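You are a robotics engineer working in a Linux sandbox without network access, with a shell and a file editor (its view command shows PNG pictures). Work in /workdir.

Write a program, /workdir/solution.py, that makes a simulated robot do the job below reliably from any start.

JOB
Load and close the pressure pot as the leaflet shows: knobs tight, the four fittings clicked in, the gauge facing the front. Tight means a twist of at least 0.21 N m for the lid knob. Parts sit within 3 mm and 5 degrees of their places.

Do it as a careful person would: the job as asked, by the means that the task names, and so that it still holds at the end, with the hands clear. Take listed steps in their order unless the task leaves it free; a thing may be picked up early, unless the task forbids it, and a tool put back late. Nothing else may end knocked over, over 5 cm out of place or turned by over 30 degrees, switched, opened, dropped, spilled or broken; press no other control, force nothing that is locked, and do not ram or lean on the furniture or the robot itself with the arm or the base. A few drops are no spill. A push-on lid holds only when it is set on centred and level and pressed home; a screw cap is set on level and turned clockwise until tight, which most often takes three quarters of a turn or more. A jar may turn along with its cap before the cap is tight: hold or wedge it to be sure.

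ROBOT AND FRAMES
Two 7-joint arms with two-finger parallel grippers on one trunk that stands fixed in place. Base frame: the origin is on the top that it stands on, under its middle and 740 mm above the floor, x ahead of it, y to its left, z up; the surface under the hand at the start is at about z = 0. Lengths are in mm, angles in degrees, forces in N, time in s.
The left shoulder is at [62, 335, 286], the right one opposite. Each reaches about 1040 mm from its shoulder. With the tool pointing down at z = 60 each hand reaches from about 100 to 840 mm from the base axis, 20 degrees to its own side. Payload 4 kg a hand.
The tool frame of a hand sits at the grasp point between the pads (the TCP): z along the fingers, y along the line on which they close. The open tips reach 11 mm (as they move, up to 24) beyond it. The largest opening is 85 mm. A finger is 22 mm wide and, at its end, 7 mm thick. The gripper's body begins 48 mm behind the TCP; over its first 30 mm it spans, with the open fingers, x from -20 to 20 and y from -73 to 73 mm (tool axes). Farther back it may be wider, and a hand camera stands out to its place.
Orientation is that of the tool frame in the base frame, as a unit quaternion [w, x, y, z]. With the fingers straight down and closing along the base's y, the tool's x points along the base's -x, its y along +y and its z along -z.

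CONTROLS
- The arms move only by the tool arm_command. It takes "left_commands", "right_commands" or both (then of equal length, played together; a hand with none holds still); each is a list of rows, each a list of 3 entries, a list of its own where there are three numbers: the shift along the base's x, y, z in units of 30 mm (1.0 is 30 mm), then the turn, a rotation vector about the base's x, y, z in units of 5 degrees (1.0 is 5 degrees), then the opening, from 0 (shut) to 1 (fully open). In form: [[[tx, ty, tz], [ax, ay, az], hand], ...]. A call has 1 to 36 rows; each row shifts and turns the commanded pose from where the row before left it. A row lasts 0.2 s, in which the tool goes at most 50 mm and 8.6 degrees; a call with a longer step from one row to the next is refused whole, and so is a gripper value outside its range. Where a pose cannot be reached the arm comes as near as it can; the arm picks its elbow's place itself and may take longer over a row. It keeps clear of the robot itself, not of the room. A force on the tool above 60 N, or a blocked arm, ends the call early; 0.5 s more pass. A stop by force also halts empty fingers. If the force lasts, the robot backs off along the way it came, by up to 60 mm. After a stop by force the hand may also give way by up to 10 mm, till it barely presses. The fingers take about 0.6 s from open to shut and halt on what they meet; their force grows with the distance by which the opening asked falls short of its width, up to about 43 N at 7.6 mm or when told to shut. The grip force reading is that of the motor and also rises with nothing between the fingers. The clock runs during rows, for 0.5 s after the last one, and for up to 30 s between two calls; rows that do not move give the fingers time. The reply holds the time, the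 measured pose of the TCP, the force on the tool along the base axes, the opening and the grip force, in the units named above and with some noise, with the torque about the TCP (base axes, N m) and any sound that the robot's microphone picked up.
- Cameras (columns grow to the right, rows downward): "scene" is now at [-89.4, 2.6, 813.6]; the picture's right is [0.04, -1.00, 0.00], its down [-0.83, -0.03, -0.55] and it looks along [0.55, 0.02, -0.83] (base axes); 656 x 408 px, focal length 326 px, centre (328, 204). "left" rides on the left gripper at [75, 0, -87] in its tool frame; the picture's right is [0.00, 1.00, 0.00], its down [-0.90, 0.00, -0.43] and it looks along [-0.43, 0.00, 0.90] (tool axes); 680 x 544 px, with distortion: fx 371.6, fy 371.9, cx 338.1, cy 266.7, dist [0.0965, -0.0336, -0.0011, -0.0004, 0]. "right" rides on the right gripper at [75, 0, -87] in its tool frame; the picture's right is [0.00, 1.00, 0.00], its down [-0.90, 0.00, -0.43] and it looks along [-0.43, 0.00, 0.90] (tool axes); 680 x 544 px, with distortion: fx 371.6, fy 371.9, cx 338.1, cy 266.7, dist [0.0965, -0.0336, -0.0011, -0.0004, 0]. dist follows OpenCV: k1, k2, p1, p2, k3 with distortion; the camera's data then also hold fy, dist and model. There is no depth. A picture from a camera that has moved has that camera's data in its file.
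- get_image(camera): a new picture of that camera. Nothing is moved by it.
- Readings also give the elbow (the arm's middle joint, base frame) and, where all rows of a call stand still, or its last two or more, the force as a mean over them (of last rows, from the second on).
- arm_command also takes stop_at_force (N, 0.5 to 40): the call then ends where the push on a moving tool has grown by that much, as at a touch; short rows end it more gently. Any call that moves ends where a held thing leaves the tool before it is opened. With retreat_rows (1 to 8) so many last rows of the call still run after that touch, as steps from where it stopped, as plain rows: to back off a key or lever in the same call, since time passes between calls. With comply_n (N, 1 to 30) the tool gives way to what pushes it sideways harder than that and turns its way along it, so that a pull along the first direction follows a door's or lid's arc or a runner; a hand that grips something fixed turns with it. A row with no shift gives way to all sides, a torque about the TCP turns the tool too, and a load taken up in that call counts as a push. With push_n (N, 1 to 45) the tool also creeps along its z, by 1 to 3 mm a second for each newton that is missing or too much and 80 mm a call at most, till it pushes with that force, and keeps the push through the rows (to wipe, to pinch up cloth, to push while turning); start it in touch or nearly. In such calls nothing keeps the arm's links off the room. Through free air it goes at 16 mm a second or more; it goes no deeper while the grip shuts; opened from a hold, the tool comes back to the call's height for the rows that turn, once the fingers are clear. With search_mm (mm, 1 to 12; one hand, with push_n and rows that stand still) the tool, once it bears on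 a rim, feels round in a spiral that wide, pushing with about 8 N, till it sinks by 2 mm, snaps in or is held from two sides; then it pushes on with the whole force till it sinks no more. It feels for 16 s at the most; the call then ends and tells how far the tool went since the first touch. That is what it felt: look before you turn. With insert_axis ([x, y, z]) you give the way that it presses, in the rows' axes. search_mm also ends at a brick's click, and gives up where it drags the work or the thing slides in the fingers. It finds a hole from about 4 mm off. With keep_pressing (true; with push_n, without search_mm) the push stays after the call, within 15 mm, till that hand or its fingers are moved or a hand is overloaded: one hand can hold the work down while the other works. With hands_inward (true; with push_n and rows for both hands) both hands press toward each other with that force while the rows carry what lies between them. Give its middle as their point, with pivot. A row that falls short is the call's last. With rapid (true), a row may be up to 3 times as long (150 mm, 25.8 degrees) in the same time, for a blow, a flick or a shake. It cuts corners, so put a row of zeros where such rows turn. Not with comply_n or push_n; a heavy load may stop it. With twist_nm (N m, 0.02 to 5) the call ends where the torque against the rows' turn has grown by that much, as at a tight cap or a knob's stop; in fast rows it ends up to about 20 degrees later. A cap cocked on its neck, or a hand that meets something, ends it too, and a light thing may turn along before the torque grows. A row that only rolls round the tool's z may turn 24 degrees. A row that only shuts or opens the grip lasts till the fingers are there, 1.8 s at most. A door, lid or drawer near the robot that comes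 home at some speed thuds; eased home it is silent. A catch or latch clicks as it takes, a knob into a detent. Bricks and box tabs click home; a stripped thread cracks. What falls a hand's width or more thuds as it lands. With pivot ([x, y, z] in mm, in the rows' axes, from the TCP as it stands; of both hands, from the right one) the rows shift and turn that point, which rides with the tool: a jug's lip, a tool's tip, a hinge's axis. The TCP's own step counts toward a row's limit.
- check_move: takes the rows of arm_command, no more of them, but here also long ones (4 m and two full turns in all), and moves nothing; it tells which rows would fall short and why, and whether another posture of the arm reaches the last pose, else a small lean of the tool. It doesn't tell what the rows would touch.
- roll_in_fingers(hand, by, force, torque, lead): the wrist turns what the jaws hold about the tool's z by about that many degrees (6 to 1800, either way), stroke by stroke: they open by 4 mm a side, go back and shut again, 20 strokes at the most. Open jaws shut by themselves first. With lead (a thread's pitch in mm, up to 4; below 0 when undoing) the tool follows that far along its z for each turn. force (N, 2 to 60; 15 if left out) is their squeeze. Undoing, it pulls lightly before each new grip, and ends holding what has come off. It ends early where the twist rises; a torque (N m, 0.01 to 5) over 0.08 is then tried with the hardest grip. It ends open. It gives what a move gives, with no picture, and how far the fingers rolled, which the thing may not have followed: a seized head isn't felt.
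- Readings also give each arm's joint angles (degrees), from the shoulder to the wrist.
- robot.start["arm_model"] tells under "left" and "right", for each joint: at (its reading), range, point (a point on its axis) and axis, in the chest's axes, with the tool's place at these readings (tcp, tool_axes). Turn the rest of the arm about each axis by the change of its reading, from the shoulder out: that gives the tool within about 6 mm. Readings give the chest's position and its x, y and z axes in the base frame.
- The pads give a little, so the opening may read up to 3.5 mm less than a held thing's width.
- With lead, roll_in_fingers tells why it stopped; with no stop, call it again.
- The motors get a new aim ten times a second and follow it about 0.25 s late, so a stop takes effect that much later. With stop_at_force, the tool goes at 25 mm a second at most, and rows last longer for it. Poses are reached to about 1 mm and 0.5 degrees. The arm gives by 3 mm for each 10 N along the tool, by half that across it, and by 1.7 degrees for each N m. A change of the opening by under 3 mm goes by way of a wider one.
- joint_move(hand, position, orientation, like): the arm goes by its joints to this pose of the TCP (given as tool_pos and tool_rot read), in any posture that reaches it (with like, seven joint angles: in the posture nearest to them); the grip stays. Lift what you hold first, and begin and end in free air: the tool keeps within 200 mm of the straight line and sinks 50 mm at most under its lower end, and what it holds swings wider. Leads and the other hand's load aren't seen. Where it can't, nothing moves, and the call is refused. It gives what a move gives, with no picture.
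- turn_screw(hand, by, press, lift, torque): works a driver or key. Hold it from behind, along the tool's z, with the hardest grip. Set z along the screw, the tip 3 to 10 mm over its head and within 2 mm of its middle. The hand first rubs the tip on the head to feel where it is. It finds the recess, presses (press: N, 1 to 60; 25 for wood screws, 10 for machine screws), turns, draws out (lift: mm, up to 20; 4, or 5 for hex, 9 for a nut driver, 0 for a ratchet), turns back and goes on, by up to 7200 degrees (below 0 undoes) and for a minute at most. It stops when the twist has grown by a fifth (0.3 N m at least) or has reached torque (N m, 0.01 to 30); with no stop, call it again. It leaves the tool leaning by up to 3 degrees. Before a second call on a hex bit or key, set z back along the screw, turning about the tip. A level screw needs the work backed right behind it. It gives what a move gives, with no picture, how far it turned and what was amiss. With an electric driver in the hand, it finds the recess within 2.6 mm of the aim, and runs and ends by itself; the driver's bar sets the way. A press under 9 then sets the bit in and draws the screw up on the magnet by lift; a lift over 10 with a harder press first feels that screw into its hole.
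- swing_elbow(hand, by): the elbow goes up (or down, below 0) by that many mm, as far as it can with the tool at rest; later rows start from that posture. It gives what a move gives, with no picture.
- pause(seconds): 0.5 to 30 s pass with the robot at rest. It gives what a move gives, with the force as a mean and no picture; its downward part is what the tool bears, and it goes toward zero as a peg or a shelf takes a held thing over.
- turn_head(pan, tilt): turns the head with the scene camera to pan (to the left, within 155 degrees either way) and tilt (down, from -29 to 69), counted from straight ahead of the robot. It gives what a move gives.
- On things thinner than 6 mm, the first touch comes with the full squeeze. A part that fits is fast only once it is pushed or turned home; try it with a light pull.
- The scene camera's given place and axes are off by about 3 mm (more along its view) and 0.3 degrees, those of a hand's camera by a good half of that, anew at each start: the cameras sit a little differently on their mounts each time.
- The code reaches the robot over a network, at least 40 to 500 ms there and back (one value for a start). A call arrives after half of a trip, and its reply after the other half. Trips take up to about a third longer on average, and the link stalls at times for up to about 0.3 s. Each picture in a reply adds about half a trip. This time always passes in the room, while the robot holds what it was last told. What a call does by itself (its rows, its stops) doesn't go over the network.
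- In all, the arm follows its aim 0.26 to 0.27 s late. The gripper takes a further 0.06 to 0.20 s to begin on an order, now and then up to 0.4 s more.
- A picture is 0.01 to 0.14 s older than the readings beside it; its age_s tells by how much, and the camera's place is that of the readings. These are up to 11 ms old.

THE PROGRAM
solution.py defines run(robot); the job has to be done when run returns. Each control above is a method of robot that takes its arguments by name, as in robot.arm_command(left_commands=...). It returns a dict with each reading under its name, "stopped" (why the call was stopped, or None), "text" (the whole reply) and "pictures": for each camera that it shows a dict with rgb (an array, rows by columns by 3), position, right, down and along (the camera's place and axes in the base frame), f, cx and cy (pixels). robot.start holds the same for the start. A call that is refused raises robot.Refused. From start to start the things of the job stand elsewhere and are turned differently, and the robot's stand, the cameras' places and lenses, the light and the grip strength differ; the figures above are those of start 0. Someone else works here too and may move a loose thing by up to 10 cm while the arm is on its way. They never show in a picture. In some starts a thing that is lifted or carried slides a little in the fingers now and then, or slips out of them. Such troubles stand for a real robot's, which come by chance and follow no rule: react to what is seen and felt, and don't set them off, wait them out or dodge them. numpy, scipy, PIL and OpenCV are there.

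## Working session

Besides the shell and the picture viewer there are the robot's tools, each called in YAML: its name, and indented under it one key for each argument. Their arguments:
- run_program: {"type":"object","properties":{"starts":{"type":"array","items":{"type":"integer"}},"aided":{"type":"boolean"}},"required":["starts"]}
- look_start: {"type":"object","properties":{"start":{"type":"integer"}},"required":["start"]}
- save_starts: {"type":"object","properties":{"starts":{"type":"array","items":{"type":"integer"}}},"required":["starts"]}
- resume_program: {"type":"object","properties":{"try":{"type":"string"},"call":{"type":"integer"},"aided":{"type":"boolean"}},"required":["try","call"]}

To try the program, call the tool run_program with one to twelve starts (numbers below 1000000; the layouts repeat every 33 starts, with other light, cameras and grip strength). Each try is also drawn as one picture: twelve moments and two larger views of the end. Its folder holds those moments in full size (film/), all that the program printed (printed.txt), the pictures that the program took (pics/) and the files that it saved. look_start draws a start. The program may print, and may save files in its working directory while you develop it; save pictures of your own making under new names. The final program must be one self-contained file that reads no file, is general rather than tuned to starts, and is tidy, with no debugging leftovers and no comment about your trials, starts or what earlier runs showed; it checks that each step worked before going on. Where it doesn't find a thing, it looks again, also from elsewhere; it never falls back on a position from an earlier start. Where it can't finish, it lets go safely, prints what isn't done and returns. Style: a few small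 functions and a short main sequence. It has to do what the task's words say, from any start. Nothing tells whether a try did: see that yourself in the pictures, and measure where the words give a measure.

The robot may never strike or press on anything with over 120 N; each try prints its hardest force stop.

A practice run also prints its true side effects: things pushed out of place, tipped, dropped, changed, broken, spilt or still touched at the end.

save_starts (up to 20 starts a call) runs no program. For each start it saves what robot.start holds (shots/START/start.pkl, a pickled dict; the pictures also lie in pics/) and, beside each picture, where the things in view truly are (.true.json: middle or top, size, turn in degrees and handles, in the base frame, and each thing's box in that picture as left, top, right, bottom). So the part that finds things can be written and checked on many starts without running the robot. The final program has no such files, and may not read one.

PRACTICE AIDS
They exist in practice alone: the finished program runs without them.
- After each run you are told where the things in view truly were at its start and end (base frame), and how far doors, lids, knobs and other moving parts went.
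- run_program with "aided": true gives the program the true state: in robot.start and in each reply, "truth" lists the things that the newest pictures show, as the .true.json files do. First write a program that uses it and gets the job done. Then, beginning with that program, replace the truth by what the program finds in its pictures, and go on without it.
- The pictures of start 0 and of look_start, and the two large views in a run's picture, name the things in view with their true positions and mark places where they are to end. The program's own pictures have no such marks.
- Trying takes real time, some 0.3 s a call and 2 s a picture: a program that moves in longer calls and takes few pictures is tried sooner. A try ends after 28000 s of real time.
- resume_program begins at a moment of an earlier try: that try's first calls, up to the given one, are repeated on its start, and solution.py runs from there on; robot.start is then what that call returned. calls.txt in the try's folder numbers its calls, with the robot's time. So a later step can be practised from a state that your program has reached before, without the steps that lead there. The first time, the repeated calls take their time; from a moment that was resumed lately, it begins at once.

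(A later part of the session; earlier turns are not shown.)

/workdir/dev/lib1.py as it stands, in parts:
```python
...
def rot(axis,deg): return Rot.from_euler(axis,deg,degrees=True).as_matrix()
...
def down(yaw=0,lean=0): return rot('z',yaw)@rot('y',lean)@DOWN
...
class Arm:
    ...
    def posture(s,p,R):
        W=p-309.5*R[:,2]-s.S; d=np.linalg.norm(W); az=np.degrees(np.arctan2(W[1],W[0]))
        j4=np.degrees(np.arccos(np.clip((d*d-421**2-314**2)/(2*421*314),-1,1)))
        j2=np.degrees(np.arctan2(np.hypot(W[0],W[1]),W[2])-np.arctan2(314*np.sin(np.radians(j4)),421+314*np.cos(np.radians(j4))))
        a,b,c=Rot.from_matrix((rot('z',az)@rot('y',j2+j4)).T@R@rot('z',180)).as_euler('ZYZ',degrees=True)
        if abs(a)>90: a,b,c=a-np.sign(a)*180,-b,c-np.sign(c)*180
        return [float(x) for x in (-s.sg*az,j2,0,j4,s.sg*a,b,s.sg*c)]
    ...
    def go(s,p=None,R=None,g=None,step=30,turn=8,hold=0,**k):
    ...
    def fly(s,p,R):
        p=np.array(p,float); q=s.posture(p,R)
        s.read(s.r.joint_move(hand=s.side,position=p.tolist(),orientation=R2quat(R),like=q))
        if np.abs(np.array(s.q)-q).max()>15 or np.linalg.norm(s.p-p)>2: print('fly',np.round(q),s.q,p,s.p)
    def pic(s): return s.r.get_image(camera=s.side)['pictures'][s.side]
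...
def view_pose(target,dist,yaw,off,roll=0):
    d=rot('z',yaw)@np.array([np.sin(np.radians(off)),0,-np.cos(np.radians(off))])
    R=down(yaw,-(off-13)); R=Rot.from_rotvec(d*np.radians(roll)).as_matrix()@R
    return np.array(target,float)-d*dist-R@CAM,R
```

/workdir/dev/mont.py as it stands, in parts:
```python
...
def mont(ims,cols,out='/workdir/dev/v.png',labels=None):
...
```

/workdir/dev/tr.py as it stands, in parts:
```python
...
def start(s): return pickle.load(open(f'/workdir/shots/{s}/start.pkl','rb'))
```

View /workdir/dev/v.png

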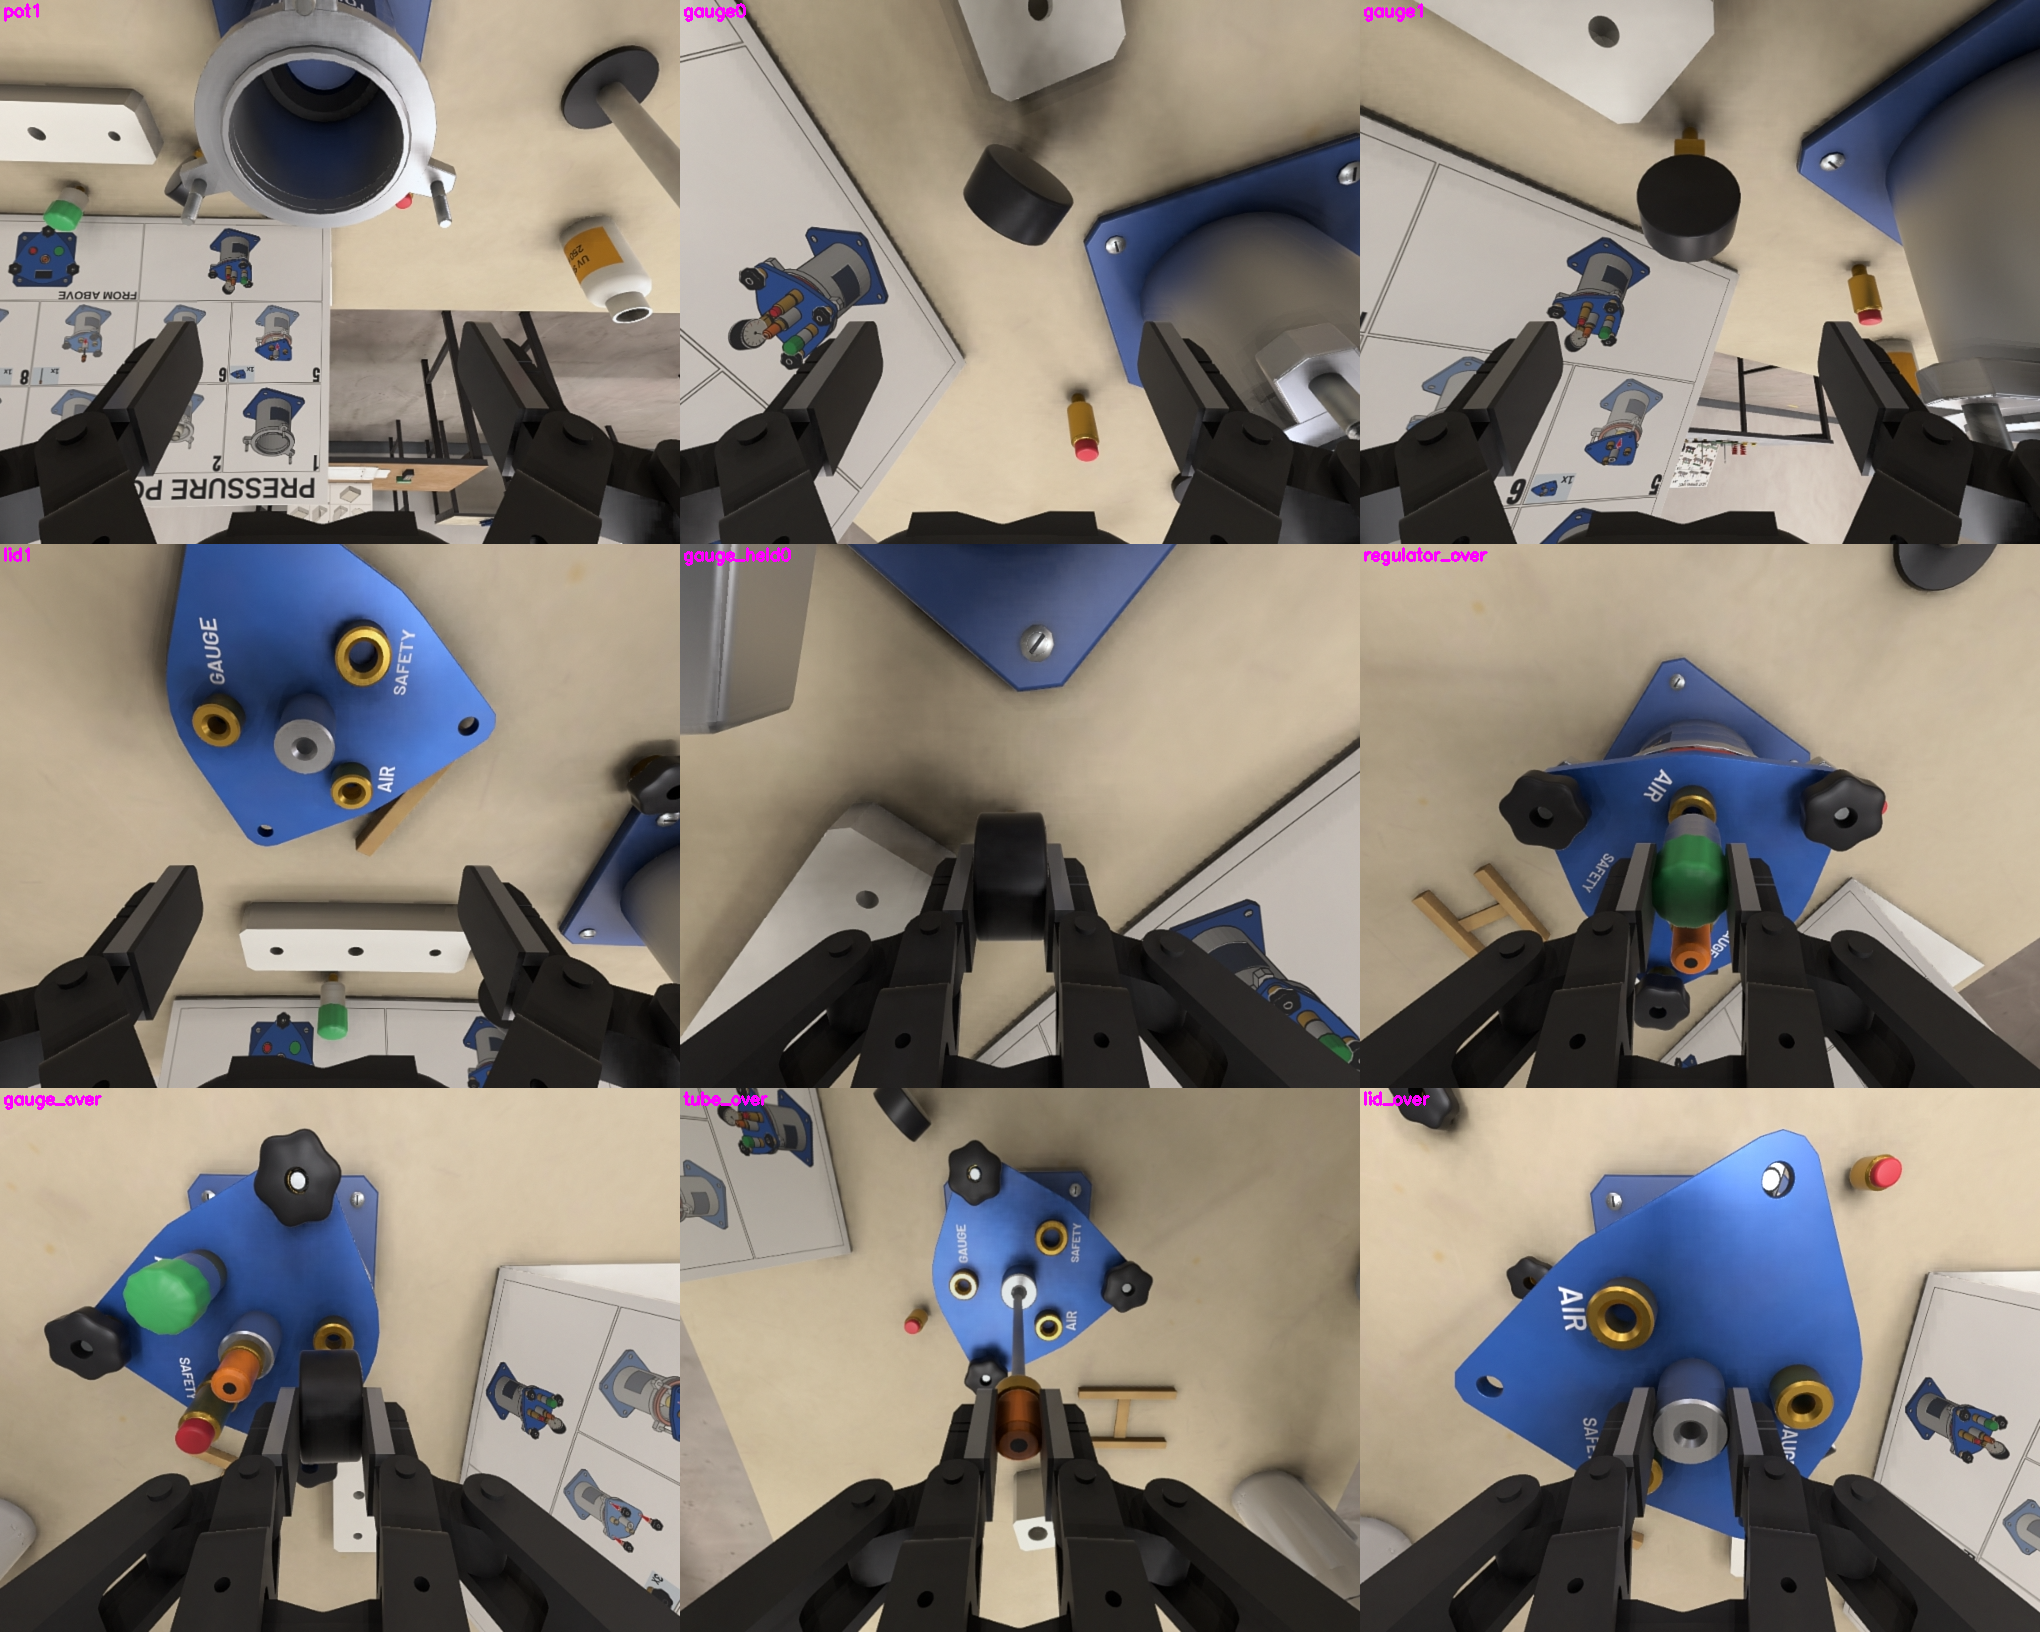

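```bash
cd /workdir; cat dev/lib1.py > solution.py; cat >> solution.py <<'E'
LOG=[]
def shot(H,tag):
    rep=H.r.get_image(camera=H.side); pic=rep['pictures'][H.side]
    t=rep.get('truth'); t=t['things'] if isinstance(t,dict) else t
    d={k:v for k,v in pic.items() if k!='rgb'}; d['png']=cv2.imencode('.png',pic['rgb'][...,::-1])[1]
    LOG.append(dict(tag=tag,side=H.side,pic=d,truth=t,rep={k:v for k,v in H.rep.items() if k not in('pictures','truth','arm_model')}))
    return t
def tryfly(H,p,R):
    try: H.fly(p,R); return True
    except H.r.Refused as e:
        print('refused',H.side,np.round(p),np.round(H.posture(np.array(p,float),R)),H.q,e); return False
def reach(H,p,R):
    q=H.posture(p,R); return q[3]>15 and abs(q[5])<112 and abs(q[6])<165 and abs(q[4])<120
def run(robot):
    L=Arm(robot,'left'); A=Arm(robot,'right'); things={}
    def note(t):
        for x in t or []: things[x['name'],tuple(np.round(np.array(x['centre'])/20))]=x
    t=robot.start['truth']; note(t['things'] if isinstance(t,dict) else t)
    for H in (A,L): H.go([H.p[0],H.p[1],400])
    for H in (A,L): tryfly(H,[300,480*H.sg,430],down(90*H.sg))
    for H in (L,A):
        s=H.sg
        for tgt,yaw in (((400,400),40),((620,100),20),((480,250),90),((250,80),170),((280,330),250)):
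            if tryfly(H,*view_pose([tgt[0],tgt[1]*s,0],520,yaw*s,20)): note(shot(H,'survey'))
        lf=[x for x in things.values() if x['name']=='leaflet'][0]; yaw0=lf['yaw']+90
        pot=np.r_[lf['centre'][:2],100]-rot('z',yaw0)@[277,-207,0]
        for yaw in (260,150,40):
            p,R=view_pose(pot,320,yaw*s,20)
            if reach(H,p,R) and tryfly(H,p,R): note(shot(H,'pot'))
        for x in list(things.values()):
            if any(k in x['name'] for k in('gauge','valve','regulator','pot lid')) and (x['centre'][1]>100)==(s>0):
                n=0
                for yaw in (30,130,230,80,0,300):
                    p,R=view_pose(x['centre'],370,yaw*s,25)
                    if n<2 and reach(H,p,R) and tryfly(H,p,R): note(shot(H,x['name'])); n+=1
        tryfly(H,[300,480*H.sg,430],down(90*H.sg))
    print('time',H.rep['time'])
    pickle.dump((LOG,list(things.values())),open('log.pkl','wb'))
E
```

```text
(no output)
```

run_program:
  starts: [3,4,5,7,8,11,14,18,20,21,29,30]
  aided: true

```text
start 3: the program ran to its end; ended at 135 s after 54 calls; force stops 0; side effects: none; picture: runs/015_start3/film.png
truly, at the start (base frame, mm): sealant bottle middle [476.0, 87.0, 57.0], turned -30.0 degrees; neck strainer middle [338.0, 45.0, 48.0], turned -90.0 degrees; lid seal middle [294.0, 192.0, 16.0], turned -96.0 degrees; pot lid middle [235.0, -339.0, 28.0], turned 114.0 degrees; lid knob middle [278.0, 75.0, 12.0], turned -58.0 degrees; lid knob middle [287.0, -37.0, 12.0], turned 73.0 degrees; lid knob middle [269.0, -140.0, 12.0], turned -171.0 degrees; dip tube middle [584.0, 186.0, 90.0], turned -120.0 degrees; pressure gauge middle [309.0, -264.0, 15.0], turned -53.0 degrees; safety valve middle [514.0, -59.0, 24.0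], turned 34.0 degrees; air regulator middle [507.0, -131.0, 26.0], turned 174.0 degrees; fittings rack middle [490.0, -299.0, 13.0], turned -94.0 degrees; leaflet middle [681.0, -260.0, 133.0], turned -89.0 degrees; strainer rack middle [340.0, 305.0, 43.0], turned -90.0 degrees; seal rest middle [294.0, 192.0, 6.0], turned -96.0 degrees; lid rest middle [266.0, -269.0, 6.0], turned -89.0 degrees
truly, at the end (base frame, mm): sealant bottle middle [476.0, 87.0, 57.0], turned -30.0 degrees; neck strainer middle [338.0, 45.0, 48.0], turned -90.0 degrees; lid seal middle [294.0, 192.0, 16.0], turned -96.0 degrees; pot lid middle [235.0, -339.0, 28.0], turned 114.0 degrees; lid knob middle [278.0, 75.0, 12.0], turned -58.0 degrees; lid knob middle [287.0, -37.0, 12.0], turned 73.0 degrees; lid knob middle [269.0, -140.0, 12.0], turned -171.0 degrees; dip tube middle [584.0, 186.0, 90.0], turned -120.0 degrees; pressure gauge middle [309.0, -264.0, 15.0], turned -53.0 degrees; safety valve middle [514.0, -59.0, 24.0], turned 34.0 degrees; air regulator middle [507.0, -131.0, 26.0], turned 174.0 degrees; strainer rack middle [340.0, 305.0, 43.0], turned -90.0 degrees
time 134.7

start 4: the program ran to its end; ended at 145 s after 54 calls; force stops 0; side effects: none; picture: runs/015_start4/film.png
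truly, at the start (base frame, mm): sealant bottle middle [491.0, 406.0, 57.0], turned 165.0 degrees; neck strainer middle [150.0, 374.0, 48.0], turned 39.0 degrees; lid seal middle [308.0, 330.0, 16.0], turned -105.0 degrees; pot lid middle [243.0, -191.0, 27.0], turned -137.0 degrees; lid knob middle [270.0, 147.0, 12.0], turned -78.0 degrees; lid knob middle [344.0, -9.0, 12.0], turned -128.0 degrees; lid knob middle [275.0, 36.0, 12.0], turned -154.0 degrees; dip tube middle [465.0, 313.0, 90.0], turned -111.0 degrees; pressure gauge middle [432.0, -5.0, 34.0], turned -42.0 degrees; safety valve middle [226.0, 11.0, 24.0], turned 84.0 degrees; air regulator middle [508.0, -196.0, 26.0], turned -131.0 degrees; fittings rack middle [435.0, -120.0, 13.0], turned -90.0 degrees; lid rest middle [242.0, -98.0, 6.0], turned -82.0 degrees; leaflet middle [649.0, -100.0, 133.0], turned -90.0 degrees; strainer rack middle [290.0, 455.0, 43.0], turned -90.0 degrees; tube stand middle [465.0, 313.0, 70.0], turned -111.0 degrees
truly, at the end (base frame, mm): sealant bottle middle [491.0, 406.0, 57.0], turned 165.0 degrees; neck strainer middle [150.0, 374.0, 48.0], turned 39.0 degrees; lid seal middle [308.0, 330.0, 16.0], turned -105.0 degrees; pot lid middle [243.0, -191.0, 27.0], turned -137.0 degrees; lid knob middle [270.0, 147.0, 12.0], turned -78.0 degrees; lid knob middle [344.0, -9.0, 12.0], turned -128.0 degrees; lid knob middle [275.0, 36.0, 12.0], turned -154.0 degrees; dip tube middle [465.0, 313.0, 90.0], turned -111.0 degrees; pressure gauge middle [432.0, -5.0, 34.0], turned -42.0 degrees; safety valve middle [226.0, 11.0, 24.0], turned 84.0 degrees; air regulator middle [508.0, -196.0, 26.0], turned -131.0 degrees; strainer rack middle [290.0, 455.0, 43.0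], turned -90.0 degrees
time 144.7

start 5: the program ran to its end; ended at 165 s after 54 calls; force stops 0; side effects: none; picture: runs/015_start5/film.png
truly, at the start (base frame, mm): sealant bottle middle [556.0, 253.0, 57.0], turned -48.0 degrees; neck strainer middle [493.0, 572.0, 48.0], turned 155.0 degrees; lid seal middle [228.0, 361.0, 16.0], turned -79.0 degrees; pot lid middle [234.0, -174.0, 25.0], turned -15.0 degrees; lid knob middle [203.0, 171.0, 12.0], turned -87.0 degrees; lid knob middle [330.0, 116.0, 12.0], turned -90.0 degrees; lid knob middle [265.0, 179.0, 12.0], turned 110.0 degrees; dip tube middle [583.0, 428.0, 90.0], turned -113.0 degrees; pressure gauge middle [375.0, 29.0, 34.0], turned 85.0 degrees; safety valve middle [204.0, 36.0, 24.0], turned 132.0 degrees; air regulator middle [395.0, 96.0, 34.0], turned -74.0 degrees; fittings rack middle [426.0, -1.0, 13.0], turned -75.0 degrees; strainer rack middle [340.0, 505.0, 43.0], turned -90.0 degrees; lid rest middle [283.0, -73.0, 6.0], turned -105.0 degrees; tube stand middle [583.0, 428.0, 70.0], turned -113.0 degrees; leaflet middle [675.0, -95.0, 133.0], turned -88.0 degrees
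truly, at the end (base frame, mm): sealant bottle middle [556.0, 253.0, 57.0], turned -48.0 degrees; neck strainer middle [493.0, 572.0, 48.0], turned 155.0 degrees; lid seal middle [228.0, 361.0, 16.0], turned -79.0 degrees; pot lid middle [234.0, -174.0, 25.0], turned -15.0 degrees; lid knob middle [203.0, 171.0, 12.0], turned -87.0 degrees; lid knob middle [330.0, 116.0, 12.0], turned -90.0 degrees; lid knob middle [265.0, 179.0, 12.0], turned 110.0 degrees; dip tube middle [583.0, 428.0, 90.0], turned -113.0 degrees; pressure gauge middle [375.0, 29.0, 34.0], turned 85.0 degrees; safety valve middle [204.0, 36.0, 24.0], turned 132.0 degrees; air regulator middle [395.0, 96.0, 34.0], turned -74.0 degrees; strainer rack middle [340.0, 505.0, 43.0], turned -90.0 degrees; seal rest middle [228.0, 361.0, 6.0], turned -79.0 degrees
time 165.1

start 7: the program ran to its end; ended at 132 s after 52 calls; force stops 0; side effects: none; picture: runs/015_start7/film.png
truly, at the start (base frame, mm): sealant bottle middle [143.0, -95.0, 57.0], turned -11.0 degrees; neck strainer middle [407.0, 152.0, 48.0], turned -73.0 degrees; lid seal middle [285.0, -91.0, 16.0], turned -12.0 degrees; pot lid middle [727.0, -148.0, 31.0], turned -136.0 degrees; lid knob middle [504.0, -16.0, 12.0], turned -169.0 degrees; lid knob middle [479.0, -103.0, 12.0], turned 2.0 degrees; lid knob middle [567.0, -59.0, 12.0], turned -42.0 degrees; dip tube middle [244.0, 102.0, 90.0], turned 31.0 degrees; pressure gauge middle [581.0, 55.0, 34.0], turned -105.0 degrees; safety valve middle [485.0, 155.0, 24.0], turned -142.0 degrees; air regulator middle [668.0, 218.0, 26.0], turned -105.0 degrees; seal rest middle [285.0, -91.0, 6.0], turned -12.0 degrees; tube stand middle [244.0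, 102.0, 70.0], turned 31.0 degrees; lid rest middle [673.0, -112.0, 6.0], turned 4.0 degrees; strainer rack middle [145.0, -10.0, 43.0], turned 0.0 degrees
truly, at the end (base frame, mm): sealant bottle middle [143.0, -95.0, 57.0], turned -11.0 degrees; neck strainer middle [407.0, 152.0, 48.0], turned -73.0 degrees; lid seal middle [285.0, -91.0, 16.0], turned -12.0 degrees; pot lid middle [727.0, -148.0, 31.0], turned -136.0 degrees; lid knob middle [504.0, -16.0, 12.0], turned -169.0 degrees; lid knob middle [479.0, -103.0, 12.0], turned 2.0 degrees; lid knob middle [567.0, -59.0, 12.0], turned -42.0 degrees; dip tube middle [244.0, 102.0, 90.0], turned 31.0 degrees; safety valve middle [485.0, 155.0, 24.0], turned -142.0 degrees; air regulator middle [668.0, 218.0, 26.0], turned -105.0 degrees
time 132.1

start 8: the program ran to its end; ended at 145 s after 54 calls; force stops 0; side effects: none; picture: runs/015_start8/film.png
truly, at the start (base frame, mm): sealant bottle middle [443.0, 313.0, 57.0], turned -116.0 degrees; neck strainer middle [547.0, 389.0, 48.0], turned 167.0 degrees; lid seal middle [301.0, 319.0, 16.0], turned -82.0 degrees; pot lid middle [283.0, -134.0, 31.0], turned -171.0 degrees; lid knob middle [192.0, 97.0, 12.0], turned 168.0 degrees; lid knob middle [239.0, 186.0, 12.0], turned -117.0 degrees; lid knob middle [270.0, 16.0, 12.0], turned -117.0 degrees; dip tube middle [459.0, 425.0, 90.0], turned -86.0 degrees; pressure gauge middle [269.0, 59.0, 17.0], turned -144.0 degrees; safety valve middle [557.0, -115.0, 24.0], turned 104.0 degrees; air regulator middle [421.0, -125.0, 12.0], turned -48.0 degrees; fittings rack middle [466.0, -59.0, 13.0], turned -76.0 degrees; lid rest middle [322.0, -136.0, 6.0], turned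 -101.0 degrees; leaflet middle [687.0, -114.0, 133.0], turned -89.0 degrees; seal rest middle [301.0, 319.0, 6.0], turned -82.0 degrees; strainer rack middle [340.0, 455.0, 43.0], turned -90.0 degrees
truly, at the end (base frame, mm): sealant bottle middle [443.0, 313.0, 57.0], turned -116.0 degrees; neck strainer middle [547.0, 389.0, 48.0], turned 167.0 degrees; lid seal middle [301.0, 319.0, 16.0], turned -82.0 degrees; pot lid middle [283.0, -134.0, 31.0], turned -171.0 degrees; lid knob middle [192.0, 97.0, 12.0], turned 168.0 degrees; lid knob middle [239.0, 186.0, 12.0], turned -117.0 degrees; lid knob middle [270.0, 16.0, 12.0], turned -117.0 degrees; dip tube middle [459.0, 425.0, 90.0], turned -86.0 degrees; pressure gauge middle [269.0, 59.0, 17.0], turned -144.0 degrees; safety valve middle [557.0, -115.0, 24.0], turned 104.0 degrees; air regulator middle [421.0, -125.0, 12.0], turned -48.0 degrees; strainer rack middle [340.0, 455.0, 43.0], turned -90.0 degrees; tube stand middle [459.0, 425.0, 70.0], turned -86.0 degrees
time 145.4

start 11: the program ran to its end; ended at 131 s after 44 calls; force stops 0; side effects: none; picture: runs/015_start11/film.png
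truly, at the start (base frame, mm): sealant bottle middle [463.0, 162.0, 57.0], turned 69.0 degrees; neck strainer middle [117.0, -59.0, 48.0], turned -108.0 degrees; lid seal middle [355.0, -13.0, 16.0], turned 7.0 degrees; pot lid middle [796.0, -214.0, 26.0], turned 96.0 degrees; lid knob middle [424.0, -169.0, 12.0], turned 5.0 degrees; lid knob middle [486.0, -119.0, 12.0], turned -12.0 degrees; lid knob middle [610.0, -106.0, 12.0], turned 14.0 degrees; dip tube middle [317.0, 155.0, 90.0], turned -25.0 degrees; pressure gauge middle [672.0, 65.0, 34.0], turned -151.0 degrees; safety valve middle [647.0, -179.0, 24.0], turned 149.0 degrees; air regulator middle [919.0, 123.0, 26.0], turned -75.0 degrees; tube stand middle [317.0, 155.0, 70.0], turned -25.0 degrees; seal rest middle [355.0, -13.0, 6.0], turned 7.0 degrees; strainer rack middle [195.0, -60.0, 43.0], turned 0.0 degrees; leaflet middle [750.0, 299.0, 133.0], turned 0.0 degrees; fittings rack middle [723.0, 116.0, 13.0], turned 11.0 degrees
truly, at the end (base frame, mm): sealant bottle middle [463.0, 162.0, 57.0], turned 69.0 degrees; neck strainer middle [117.0, -59.0, 48.0], turned -108.0 degrees; lid seal middle [355.0, -13.0, 16.0], turned 7.0 degrees; pot lid middle [796.0, -214.0, 26.0], turned 96.0 degrees; lid knob middle [424.0, -169.0, 12.0], turned 5.0 degrees; lid knob middle [486.0, -119.0, 12.0], turned -12.0 degrees; lid knob middle [610.0, -106.0, 12.0], turned 14.0 degrees; dip tube middle [317.0, 155.0, 90.0], turned -25.0 degrees; pressure gauge middle [672.0, 65.0, 34.0], turned -151.0 degrees; safety valve middle [647.0, -179.0, 24.0], turned 149.0 degrees; air regulator middle [919.0, 123.0, 26.0], turned -75.0 degrees
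time 130.9

start 14: the program ran to its end; ended at 130 s after 54 calls; force stops 0; side effects: none; picture: runs/015_start14/film.png
truly, at the start (base frame, mm): sealant bottle middle [622.0, 257.0, 57.0], turned 16.0 degrees; neck strainer middle [163.0, 327.0, 48.0], turned 6.0 degrees; lid seal middle [307.0, 235.0, 16.0], turned -88.0 degrees; pot lid middle [220.0, -217.0, 26.0], turned -87.0 degrees; lid knob middle [332.0, -3.0, 12.0], turned -99.0 degrees; lid knob middle [247.0, 103.0, 12.0], turned -76.0 degrees; lid knob middle [269.0, -23.0, 12.0], turned -77.0 degrees; dip tube middle [450.0, 341.0, 90.0], turned -103.0 degrees; pressure gauge middle [443.0, -68.0, 34.0], turned 112.0 degrees; safety valve middle [302.0, -60.0, 10.0], turned 35.0 degrees; air regulator middle [453.0, -287.0, 26.0], turned -50.0 degrees; fittings rack middle [466.0, -168.0, 13.0], turned -93.0 degrees; tube stand middle [450.0, 341.0, 70.0], turned -103.0 degrees; leaflet middle [652.0, -88.0, 133.0], turned -82.0 degrees; lid rest middle [314.0, -154.0, 6.0], turned -72.0 degrees; strainer rack middle [340.0, 405.0, 43.0], turned -90.0 degrees
truly, at the end (base frame, mm): sealant bottle middle [622.0, 257.0, 57.0], turned 16.0 degrees; neck strainer middle [163.0, 327.0, 48.0], turned 6.0 degrees; lid seal middle [307.0, 235.0, 16.0], turned -88.0 degrees; pot lid middle [220.0, -217.0, 26.0], turned -87.0 degrees; lid knob middle [332.0, -3.0, 12.0], turned -99.0 degrees; lid knob middle [247.0, 103.0, 12.0], turned -76.0 degrees; lid knob middle [269.0, -23.0, 12.0], turned -77.0 degrees; dip tube middle [450.0, 341.0, 90.0], turned -103.0 degrees; pressure gauge middle [443.0, -68.0, 34.0], turned 112.0 degrees; safety valve middle [302.0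, -60.0, 10.0], turned 35.0 degrees; air regulator middle [453.0, -287.0, 26.0], turned -50.0 degrees; strainer rack middle [340.0, 405.0, 43.0], turned -90.0 degrees
time 129.9

start 18: the program ran to its end; ended at 140 s after 46 calls; force stops 0; side effects: none; picture: runs/015_start18/film.png
truly, at the start (base frame, mm): sealant bottle middle [376.0, 274.0, 57.0], turned 173.0 degrees; neck strainer middle [468.0, 108.0, 48.0], turned -104.0 degrees; lid seal middle [318.0, 27.0, 16.0], turned 10.0 degrees; pot lid middle [732.0, -248.0, 24.0], turned 74.0 degrees; lid knob middle [448.0, -132.0, 12.0], turned 143.0 degrees; lid knob middle [546.0, -93.0, 12.0], turned 0.0 degrees; lid knob middle [628.0, -56.0, 12.0], turned 16.0 degrees; dip tube middle [188.0, 36.0, 90.0], turned -17.0 degrees; pressure gauge middle [626.0, -165.0, 16.0], turned 81.0 degrees; safety valve middle [924.0, 105.0, 24.0], turned -40.0 degrees; air regulator middle [889.0, 28.0, 26.0], turned -178.0 degrees; strainer rack middle [195.0, -60.0, 43.0], turned 0.0 degrees; seal rest middle [318.0, 27.0, 6.0], turned 10.0 degrees; tube stand middle [188.0, 36.0, 70.0], turned -17.0 degrees; leaflet middle [650.0, 269.0, 133.0], turned 3.0 degrees
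truly, at the end (base frame, mm): sealant bottle middle [376.0, 274.0, 57.0], turned 173.0 degrees; neck strainer middle [468.0, 108.0, 48.0], turned -104.0 degrees; lid seal middle [318.0, 27.0, 16.0], turned 10.0 degrees; pot lid middle [732.0, -248.0, 24.0], turned 74.0 degrees; lid knob middle [448.0, -132.0, 12.0], turned 143.0 degrees; lid knob middle [546.0, -93.0, 12.0], turned 0.0 degrees; lid knob middle [628.0, -56.0, 12.0], turned 16.0 degrees; dip tube middle [188.0, 36.0, 90.0], turned -17.0 degrees; pressure gauge middle [626.0, -165.0, 16.0], turned 81.0 degrees; safety valve middle [924.0, 105.0, 24.0], turned -40.0 degrees; air regulator middle [889.0, 28.0, 26.0], turned -178.0 degrees
time 140.1

start 20: the program ran to its end; ended at 129 s after 54 calls; force stops 0; side effects: none; picture: runs/015_start20/film.png
truly, at the start (base frame, mm): sealant bottle middle [474.0, 104.0, 57.0], turned 57.0 degrees; neck strainer middle [500.0, 342.0, 48.0], turned -82.0 degrees; lid seal middle [301.0, 172.0, 16.0], turned -86.0 degrees; pot lid middle [230.0, -317.0, 26.0], turned -18.0 degrees; lid knob middle [252.0, 48.0, 12.0], turned 77.0 degrees; lid knob middle [313.0, -52.0, 12.0], turned 49.0 degrees; lid knob middle [229.0, -70.0, 12.0], turned -170.0 degrees; dip tube middle [485.0, 242.0, 90.0], turned -51.0 degrees; pressure gauge middle [396.0, -155.0, 47.0], turned -77.0 degrees; safety valve middle [315.0, -107.0, 24.0], turned -11.0 degrees; air regulator middle [199.0, -181.0, 26.0], turned 13.0 degrees; fittings rack middle [409.0, -215.0, 13.0], turned -77.0 degrees; leaflet middle [648.0, -310.0, 133.0], turned -93.0 degrees; lid rest middle [254.0, -213.0, 6.0], turned -93.0 degrees; strainer rack middle [340.0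, 305.0, 43.0], turned -90.0 degrees; seal rest middle [301.0, 172.0, 6.0], turned -86.0 degrees
truly, at the end (base frame, mm): sealant bottle middle [474.0, 104.0, 57.0], turned 57.0 degrees; neck strainer middle [500.0, 342.0, 48.0], turned -82.0 degrees; lid seal middle [301.0, 172.0, 16.0], turned -86.0 degrees; pot lid middle [230.0, -317.0, 26.0], turned -18.0 degrees; lid knob middle [252.0, 48.0, 12.0], turned 77.0 degrees; lid knob middle [313.0, -52.0, 12.0], turned 49.0 degrees; lid knob middle [229.0, -70.0, 12.0], turned -170.0 degrees; dip tube middle [485.0, 242.0, 90.0], turned -51.0 degrees; pressure gauge middle [396.0, -155.0, 47.0], turned -77.0 degrees; safety valve middle [315.0, -107.0, 24.0], turned -11.0 degrees; air regulator middle [199.0, -181.0, 26.0], turned 13.0 degrees; strainer rack middle [340.0, 305.0, 43.0], turned -90.0 degrees
time 129.2

start 21: the program ran to its end; ended at 162 s after 54 calls; force stops 0; side effects: none; picture: runs/015_start21/film.png
truly, at the start (base frame, mm): sealant bottle middle [662.0, 169.0, 57.0], turned 10.0 degrees; lid seal middle [424.0, 288.0, 16.0], turned -84.0 degrees; pot lid middle [258.0, -142.0, 26.0], turned 55.0 degrees; lid knob middle [310.0, 292.0, 12.0], turned 24.0 degrees; lid knob middle [262.0, 224.0, 12.0], turned -106.0 degrees; lid knob middle [324.0, 76.0, 12.0], turned -87.0 degrees; dip tube middle [492.0, 428.0, 90.0], turned -111.0 degrees; pressure gauge middle [503.0, 21.0, 34.0], turned -62.0 degrees; safety valve middle [560.0, 145.0, 24.0], turned -178.0 degrees; air regulator middle [453.0, -268.0, 26.0], turned -160.0 degrees; tube stand middle [492.0, 428.0, 70.0], turned -111.0 degrees; strainer rack middle [340.0, 455.0, 43.0], turned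 -90.0 degrees; seal rest middle [424.0, 288.0, 6.0], turned -84.0 degrees; lid rest middle [288.0, -42.0, 6.0], turned -69.0 degrees; fittings rack middle [550.0, -26.0, 13.0], turned -95.0 degrees; leaflet middle [699.0, -100.0, 133.0], turned -90.0 degrees
truly, at the end (base frame, mm): sealant bottle middle [662.0, 169.0, 57.0], turned 10.0 degrees; neck strainer middle [155.0, 446.0, 48.0], turned -126.0 degrees; lid seal middle [424.0, 288.0, 16.0], turned -84.0 degrees; pot lid middle [258.0, -142.0, 26.0], turned 55.0 degrees; lid knob middle [310.0, 292.0, 12.0], turned 24.0 degrees; lid knob middle [262.0, 224.0, 12.0], turned -106.0 degrees; lid knob middle [324.0, 76.0, 12.0], turned -87.0 degrees; dip tube middle [492.0, 428.0, 90.0], turned -111.0 degrees; pressure gauge middle [503.0, 21.0, 34.0], turned -62.0 degrees; safety valve middle [560.0, 145.0, 24.0], turned -178.0 degrees; air regulator middle [453.0, -268.0, 26.0], turned -160.0 degrees; strainer rack middle [340.0, 455.0, 43.0], turned -90.0 degrees; tube stand middle [492.0, 428.0, 70.0], turned -111.0 degrees
time 161.9

start 29: the program ran to its end; ended at 159 s after 54 calls; force stops 0; side effects: none; picture: runs/015_start29/film.png
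truly, at the start (base frame, mm): sealant bottle middle [271.0, 96.0, 57.0], turned 54.0 degrees; neck strainer middle [166.0, 172.0, 48.0], turned -140.0 degrees; lid seal middle [186.0, -14.0, 16.0], turned -36.0 degrees; pot lid middle [391.0, -445.0, 27.0], turned -15.0 degrees; lid knob middle [201.0, -189.0, 12.0], turned -10.0 degrees; lid knob middle [267.0, -92.0, 12.0], turned -10.0 degrees; lid knob middle [424.0, -221.0, 12.0], turned 122.0 degrees; dip tube middle [237.0, 227.0, 90.0], turned -37.0 degrees; pressure gauge middle [494.0, -170.0, 34.0], turned -6.0 degrees; safety valve middle [666.0, -198.0, 24.0], turned 145.0 degrees; air regulator middle [723.0, -282.0, 26.0], turned -65.0 degrees; leaflet middle [702.0, -7.0, 133.0], turned -43.0 degrees; lid rest middle [436.0, -364.0, 6.0], turned -79.0 degrees; fittings rack middle [605.0, -202.0, 13.0], turned -45.0 degrees
truly, at the end (base frame, mm): sealant bottle middle [271.0, 96.0, 57.0], turned 54.0 degrees; neck strainer middle [166.0, 172.0, 48.0], turned -140.0 degrees; lid seal middle [186.0, -14.0, 16.0], turned -36.0 degrees; pot lid middle [391.0, -445.0, 27.0], turned -15.0 degrees; lid knob middle [201.0, -189.0, 12.0], turned -10.0 degrees; lid knob middle [267.0, -92.0, 12.0], turned -10.0 degrees; lid knob middle [424.0, -221.0, 12.0], turned 122.0 degrees; dip tube middle [237.0, 227.0, 90.0], turned -37.0 degrees; pressure gauge middle [494.0, -170.0, 34.0], turned -6.0 degrees; safety valve middle [666.0, -198.0, 24.0], turned 145.0 degrees; air regulator middle [723.0, -282.0, 26.0], turned -65.0 degrees
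time 158.8

start 30: the program ran to its end; ended at 133 s after 48 calls; force stops 0; side effects: none; picture: runs/015_start30/film.png
truly, at the start (base frame, mm): sealant bottle middle [447.0, 155.0, 57.0], turned -36.0 degrees; neck strainer middle [130.0, -106.0, 48.0], turned -175.0 degrees; lid seal middle [340.0, -110.0, 16.0], turned 1.0 degrees; pot lid middle [764.0, -245.0, 30.0], turned -66.0 degrees; lid knob middle [456.0, -98.0, 12.0], turned 54.0 degrees; lid knob middle [533.0, -89.0, 12.0], turned -13.0 degrees; lid knob middle [547.0, -189.0, 12.0], turned 19.0 degrees; dip tube middle [207.0, 63.0, 90.0], turned 1.0 degrees; pressure gauge middle [634.0, -114.0, 11.0], turned 57.0 degrees; safety valve middle [763.0, 146.0, 24.0], turned -141.0 degrees; air regulator middle [894.0, 46.0, 26.0], turned 25.0 degrees; seal rest middle [340.0, -110.0, 6.0], turned 1.0 degrees; strainer rack middle [195.0, -60.0, 43.0], turned 0.0 degrees; tube stand middle [207.0, 63.0, 70.0], turned 1.0 degrees; leaflet middle [735.0, 280.0, 133.0], turned -1.0 degrees; lid rest middle [700.0, -198.0, 6.0], turned 20.0 degrees
truly, at the end (base frame, mm): sealant bottle middle [447.0, 155.0, 57.0], turned -36.0 degrees; neck strainer middle [130.0, -106.0, 48.0], turned -175.0 degrees; lid seal middle [340.0, -110.0, 16.0], turned 1.0 degrees; pot lid middle [764.0, -245.0, 30.0], turned -66.0 degrees; lid knob middle [456.0, -98.0, 12.0], turned 54.0 degrees; lid knob middle [533.0, -89.0, 12.0], turned -13.0 degrees; lid knob middle [547.0, -189.0, 12.0], turned 19.0 degrees; dip tube middle [207.0, 63.0, 90.0], turned 1.0 degrees; pressure gauge middle [634.0, -114.0, 11.0], turned 57.0 degrees; safety valve middle [763.0, 146.0, 24.0],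 turned -141.0 degrees; air regulator middle [894.0, 46.0, 26.0], turned 25.0 degrees
time 133.3
```

```bash
cd /workdir/dev
cat > data.py <<'E'
import pickle,cv2,numpy as np
STARTS=[3,4,5,7,8,11,14,18,20,21,29,30]
def load(s,run='015'):
    LOG,things=pickle.load(open(f'/workdir/runs/{run}_start{s}/log.pkl','rb'))
    for l in LOG: l['pic']['rgb']=cv2.imdecode(l['pic'].pop('png'),1)[...,::-1].copy()
    return LOG,things
E
python3 - <<'E'
from data import *; from mont import mont
LOG,th=load(18)
mont([cv2.resize(l['pic']['rgb'],None,fx=.72,fy=.72,interpolation=cv2.INTER_AREA) for l in LOG],4,labels=[l['side']+l['tag'] for l in LOG])
for t in th: print(t)
E
```

```text
{'name': 'sealant bottle', 'centre': [376.0, 274.0, 57.0], 'size': [56.0, 56.0, 113.0], 'yaw': 173.0, 'tilt': 0, 'foot_top_z': [0.0, 113.0]}
{'name': 'neck strainer', 'centre': [468.0, 108.0, 48.0], 'size': [34.0, 32.0, 95.0], 'yaw': -104.0, 'tilt': 0, 'foot_top_z': [0.0, 95.0]}
{'name': 'lid seal', 'centre': [318.0, 27.0, 16.0], 'size': [127.0, 127.0, 7.0], 'yaw': 10.0, 'tilt': 0, 'foot_top_z': [12.0, 19.0]}
{'name': 'pot lid', 'centre': [732.0, -248.0, 24.0], 'size': [173.0, 157.0, 38.0], 'yaw': 74.0, 'tilt': 5, 'foot_top_z': [-5.0, 54.0]}
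{'name': 'lid knob', 'centre': [448.0, -132.0, 12.0], 'size': [32.0, 37.0, 23.0], 'yaw': 143.0, 'tilt': 0, 'foot_top_z': [0.0, 23.0]}
{'name': 'lid knob', 'centre': [546.0, -93.0, 12.0], 'size': [32.0, 37.0, 23.0], 'yaw': 0.0, 'tilt': 0, 'foot_top_z': [0.0, 23.0]}
{'name': 'lid knob', 'centre': [628.0, -56.0, 12.0], 'size': [32.0, 37.0, 23.0], 'yaw': 16.0, 'tilt': 0, 'foot_top_z': [0.0, 23.0]}
{'name': 'dip tube', 'centre': [188.0, 36.0, 90.0], 'size': [19.0, 19.0, 156.0], 'yaw': -17.0, 'tilt': 0, 'foot_top_z': [12.0, 168.0]}
{'name': 'pressure gauge', 'centre': [626.0, -165.0, 16.0], 'size': [43.0, 22.0, 67.0], 'yaw': 81.0, 'tilt': 67, 'foot_top_z': [-17.0, 50.0]}
{'name': 'safety valve', 'centre': [924.0, 105.0, 24.0], 'size': [20.0, 20.0, 48.0], 'yaw': -40.0, 'tilt': 0, 'foot_top_z': [0.0, 48.0]}
{'name': 'air regulator', 'centre': [889.0, 28.0, 26.0], 'size': [26.0, 26.0, 52.0], 'yaw': -178.0, 'tilt': 0, 'foot_top_z': [0.0, 52.0]}
{'name': 'strainer rack', 'centre': [195.0, -60.0, 43.0], 'size': [56.0, 56.0, 86.0], 'yaw': 0.0, 'tilt': 0, 'foot_top_z': [0.0, 86.0]}
{'name': 'seal rest', 'centre': [318.0, 27.0, 6.0], 'size': [92.0, 124.0, 12.0], 'yaw': 10.0, 'tilt': 0, 'foot_top_z': [0.0, 12.0]}
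{'name': 'tube stand', 'centre': [188.0, 36.0, 70.0], 'size': [64.0, 64.0, 140.0], 'yaw': -17.0, 'tilt': 0, 'foot_top_z': [0.0, 140.0]}
{'name': 'leaflet', 'centre': [650.0, 269.0, 133.0], 'size': [420.0, 193.0, 265.0], 'yaw': 3.0, 'tilt': 0, 'foot_top_z': [0.0, 265.0]}
{'name': 'fittings rack', 'centre': [765.0, -1.0, 13.0], 'size': [176.0, 56.0, 25.0], 'yaw': -23.0, 'tilt': 0, 'foot_top_z': [0.0, 25.0]}
{'name': 'lid rest', 'centre': [729.0, -134.0, 6.0], 'size': [82.0, 100.0, 12.0], 'yaw': 0.0, 'tilt': 0, 'foot_top_z': [0.0, 12.0]}
```

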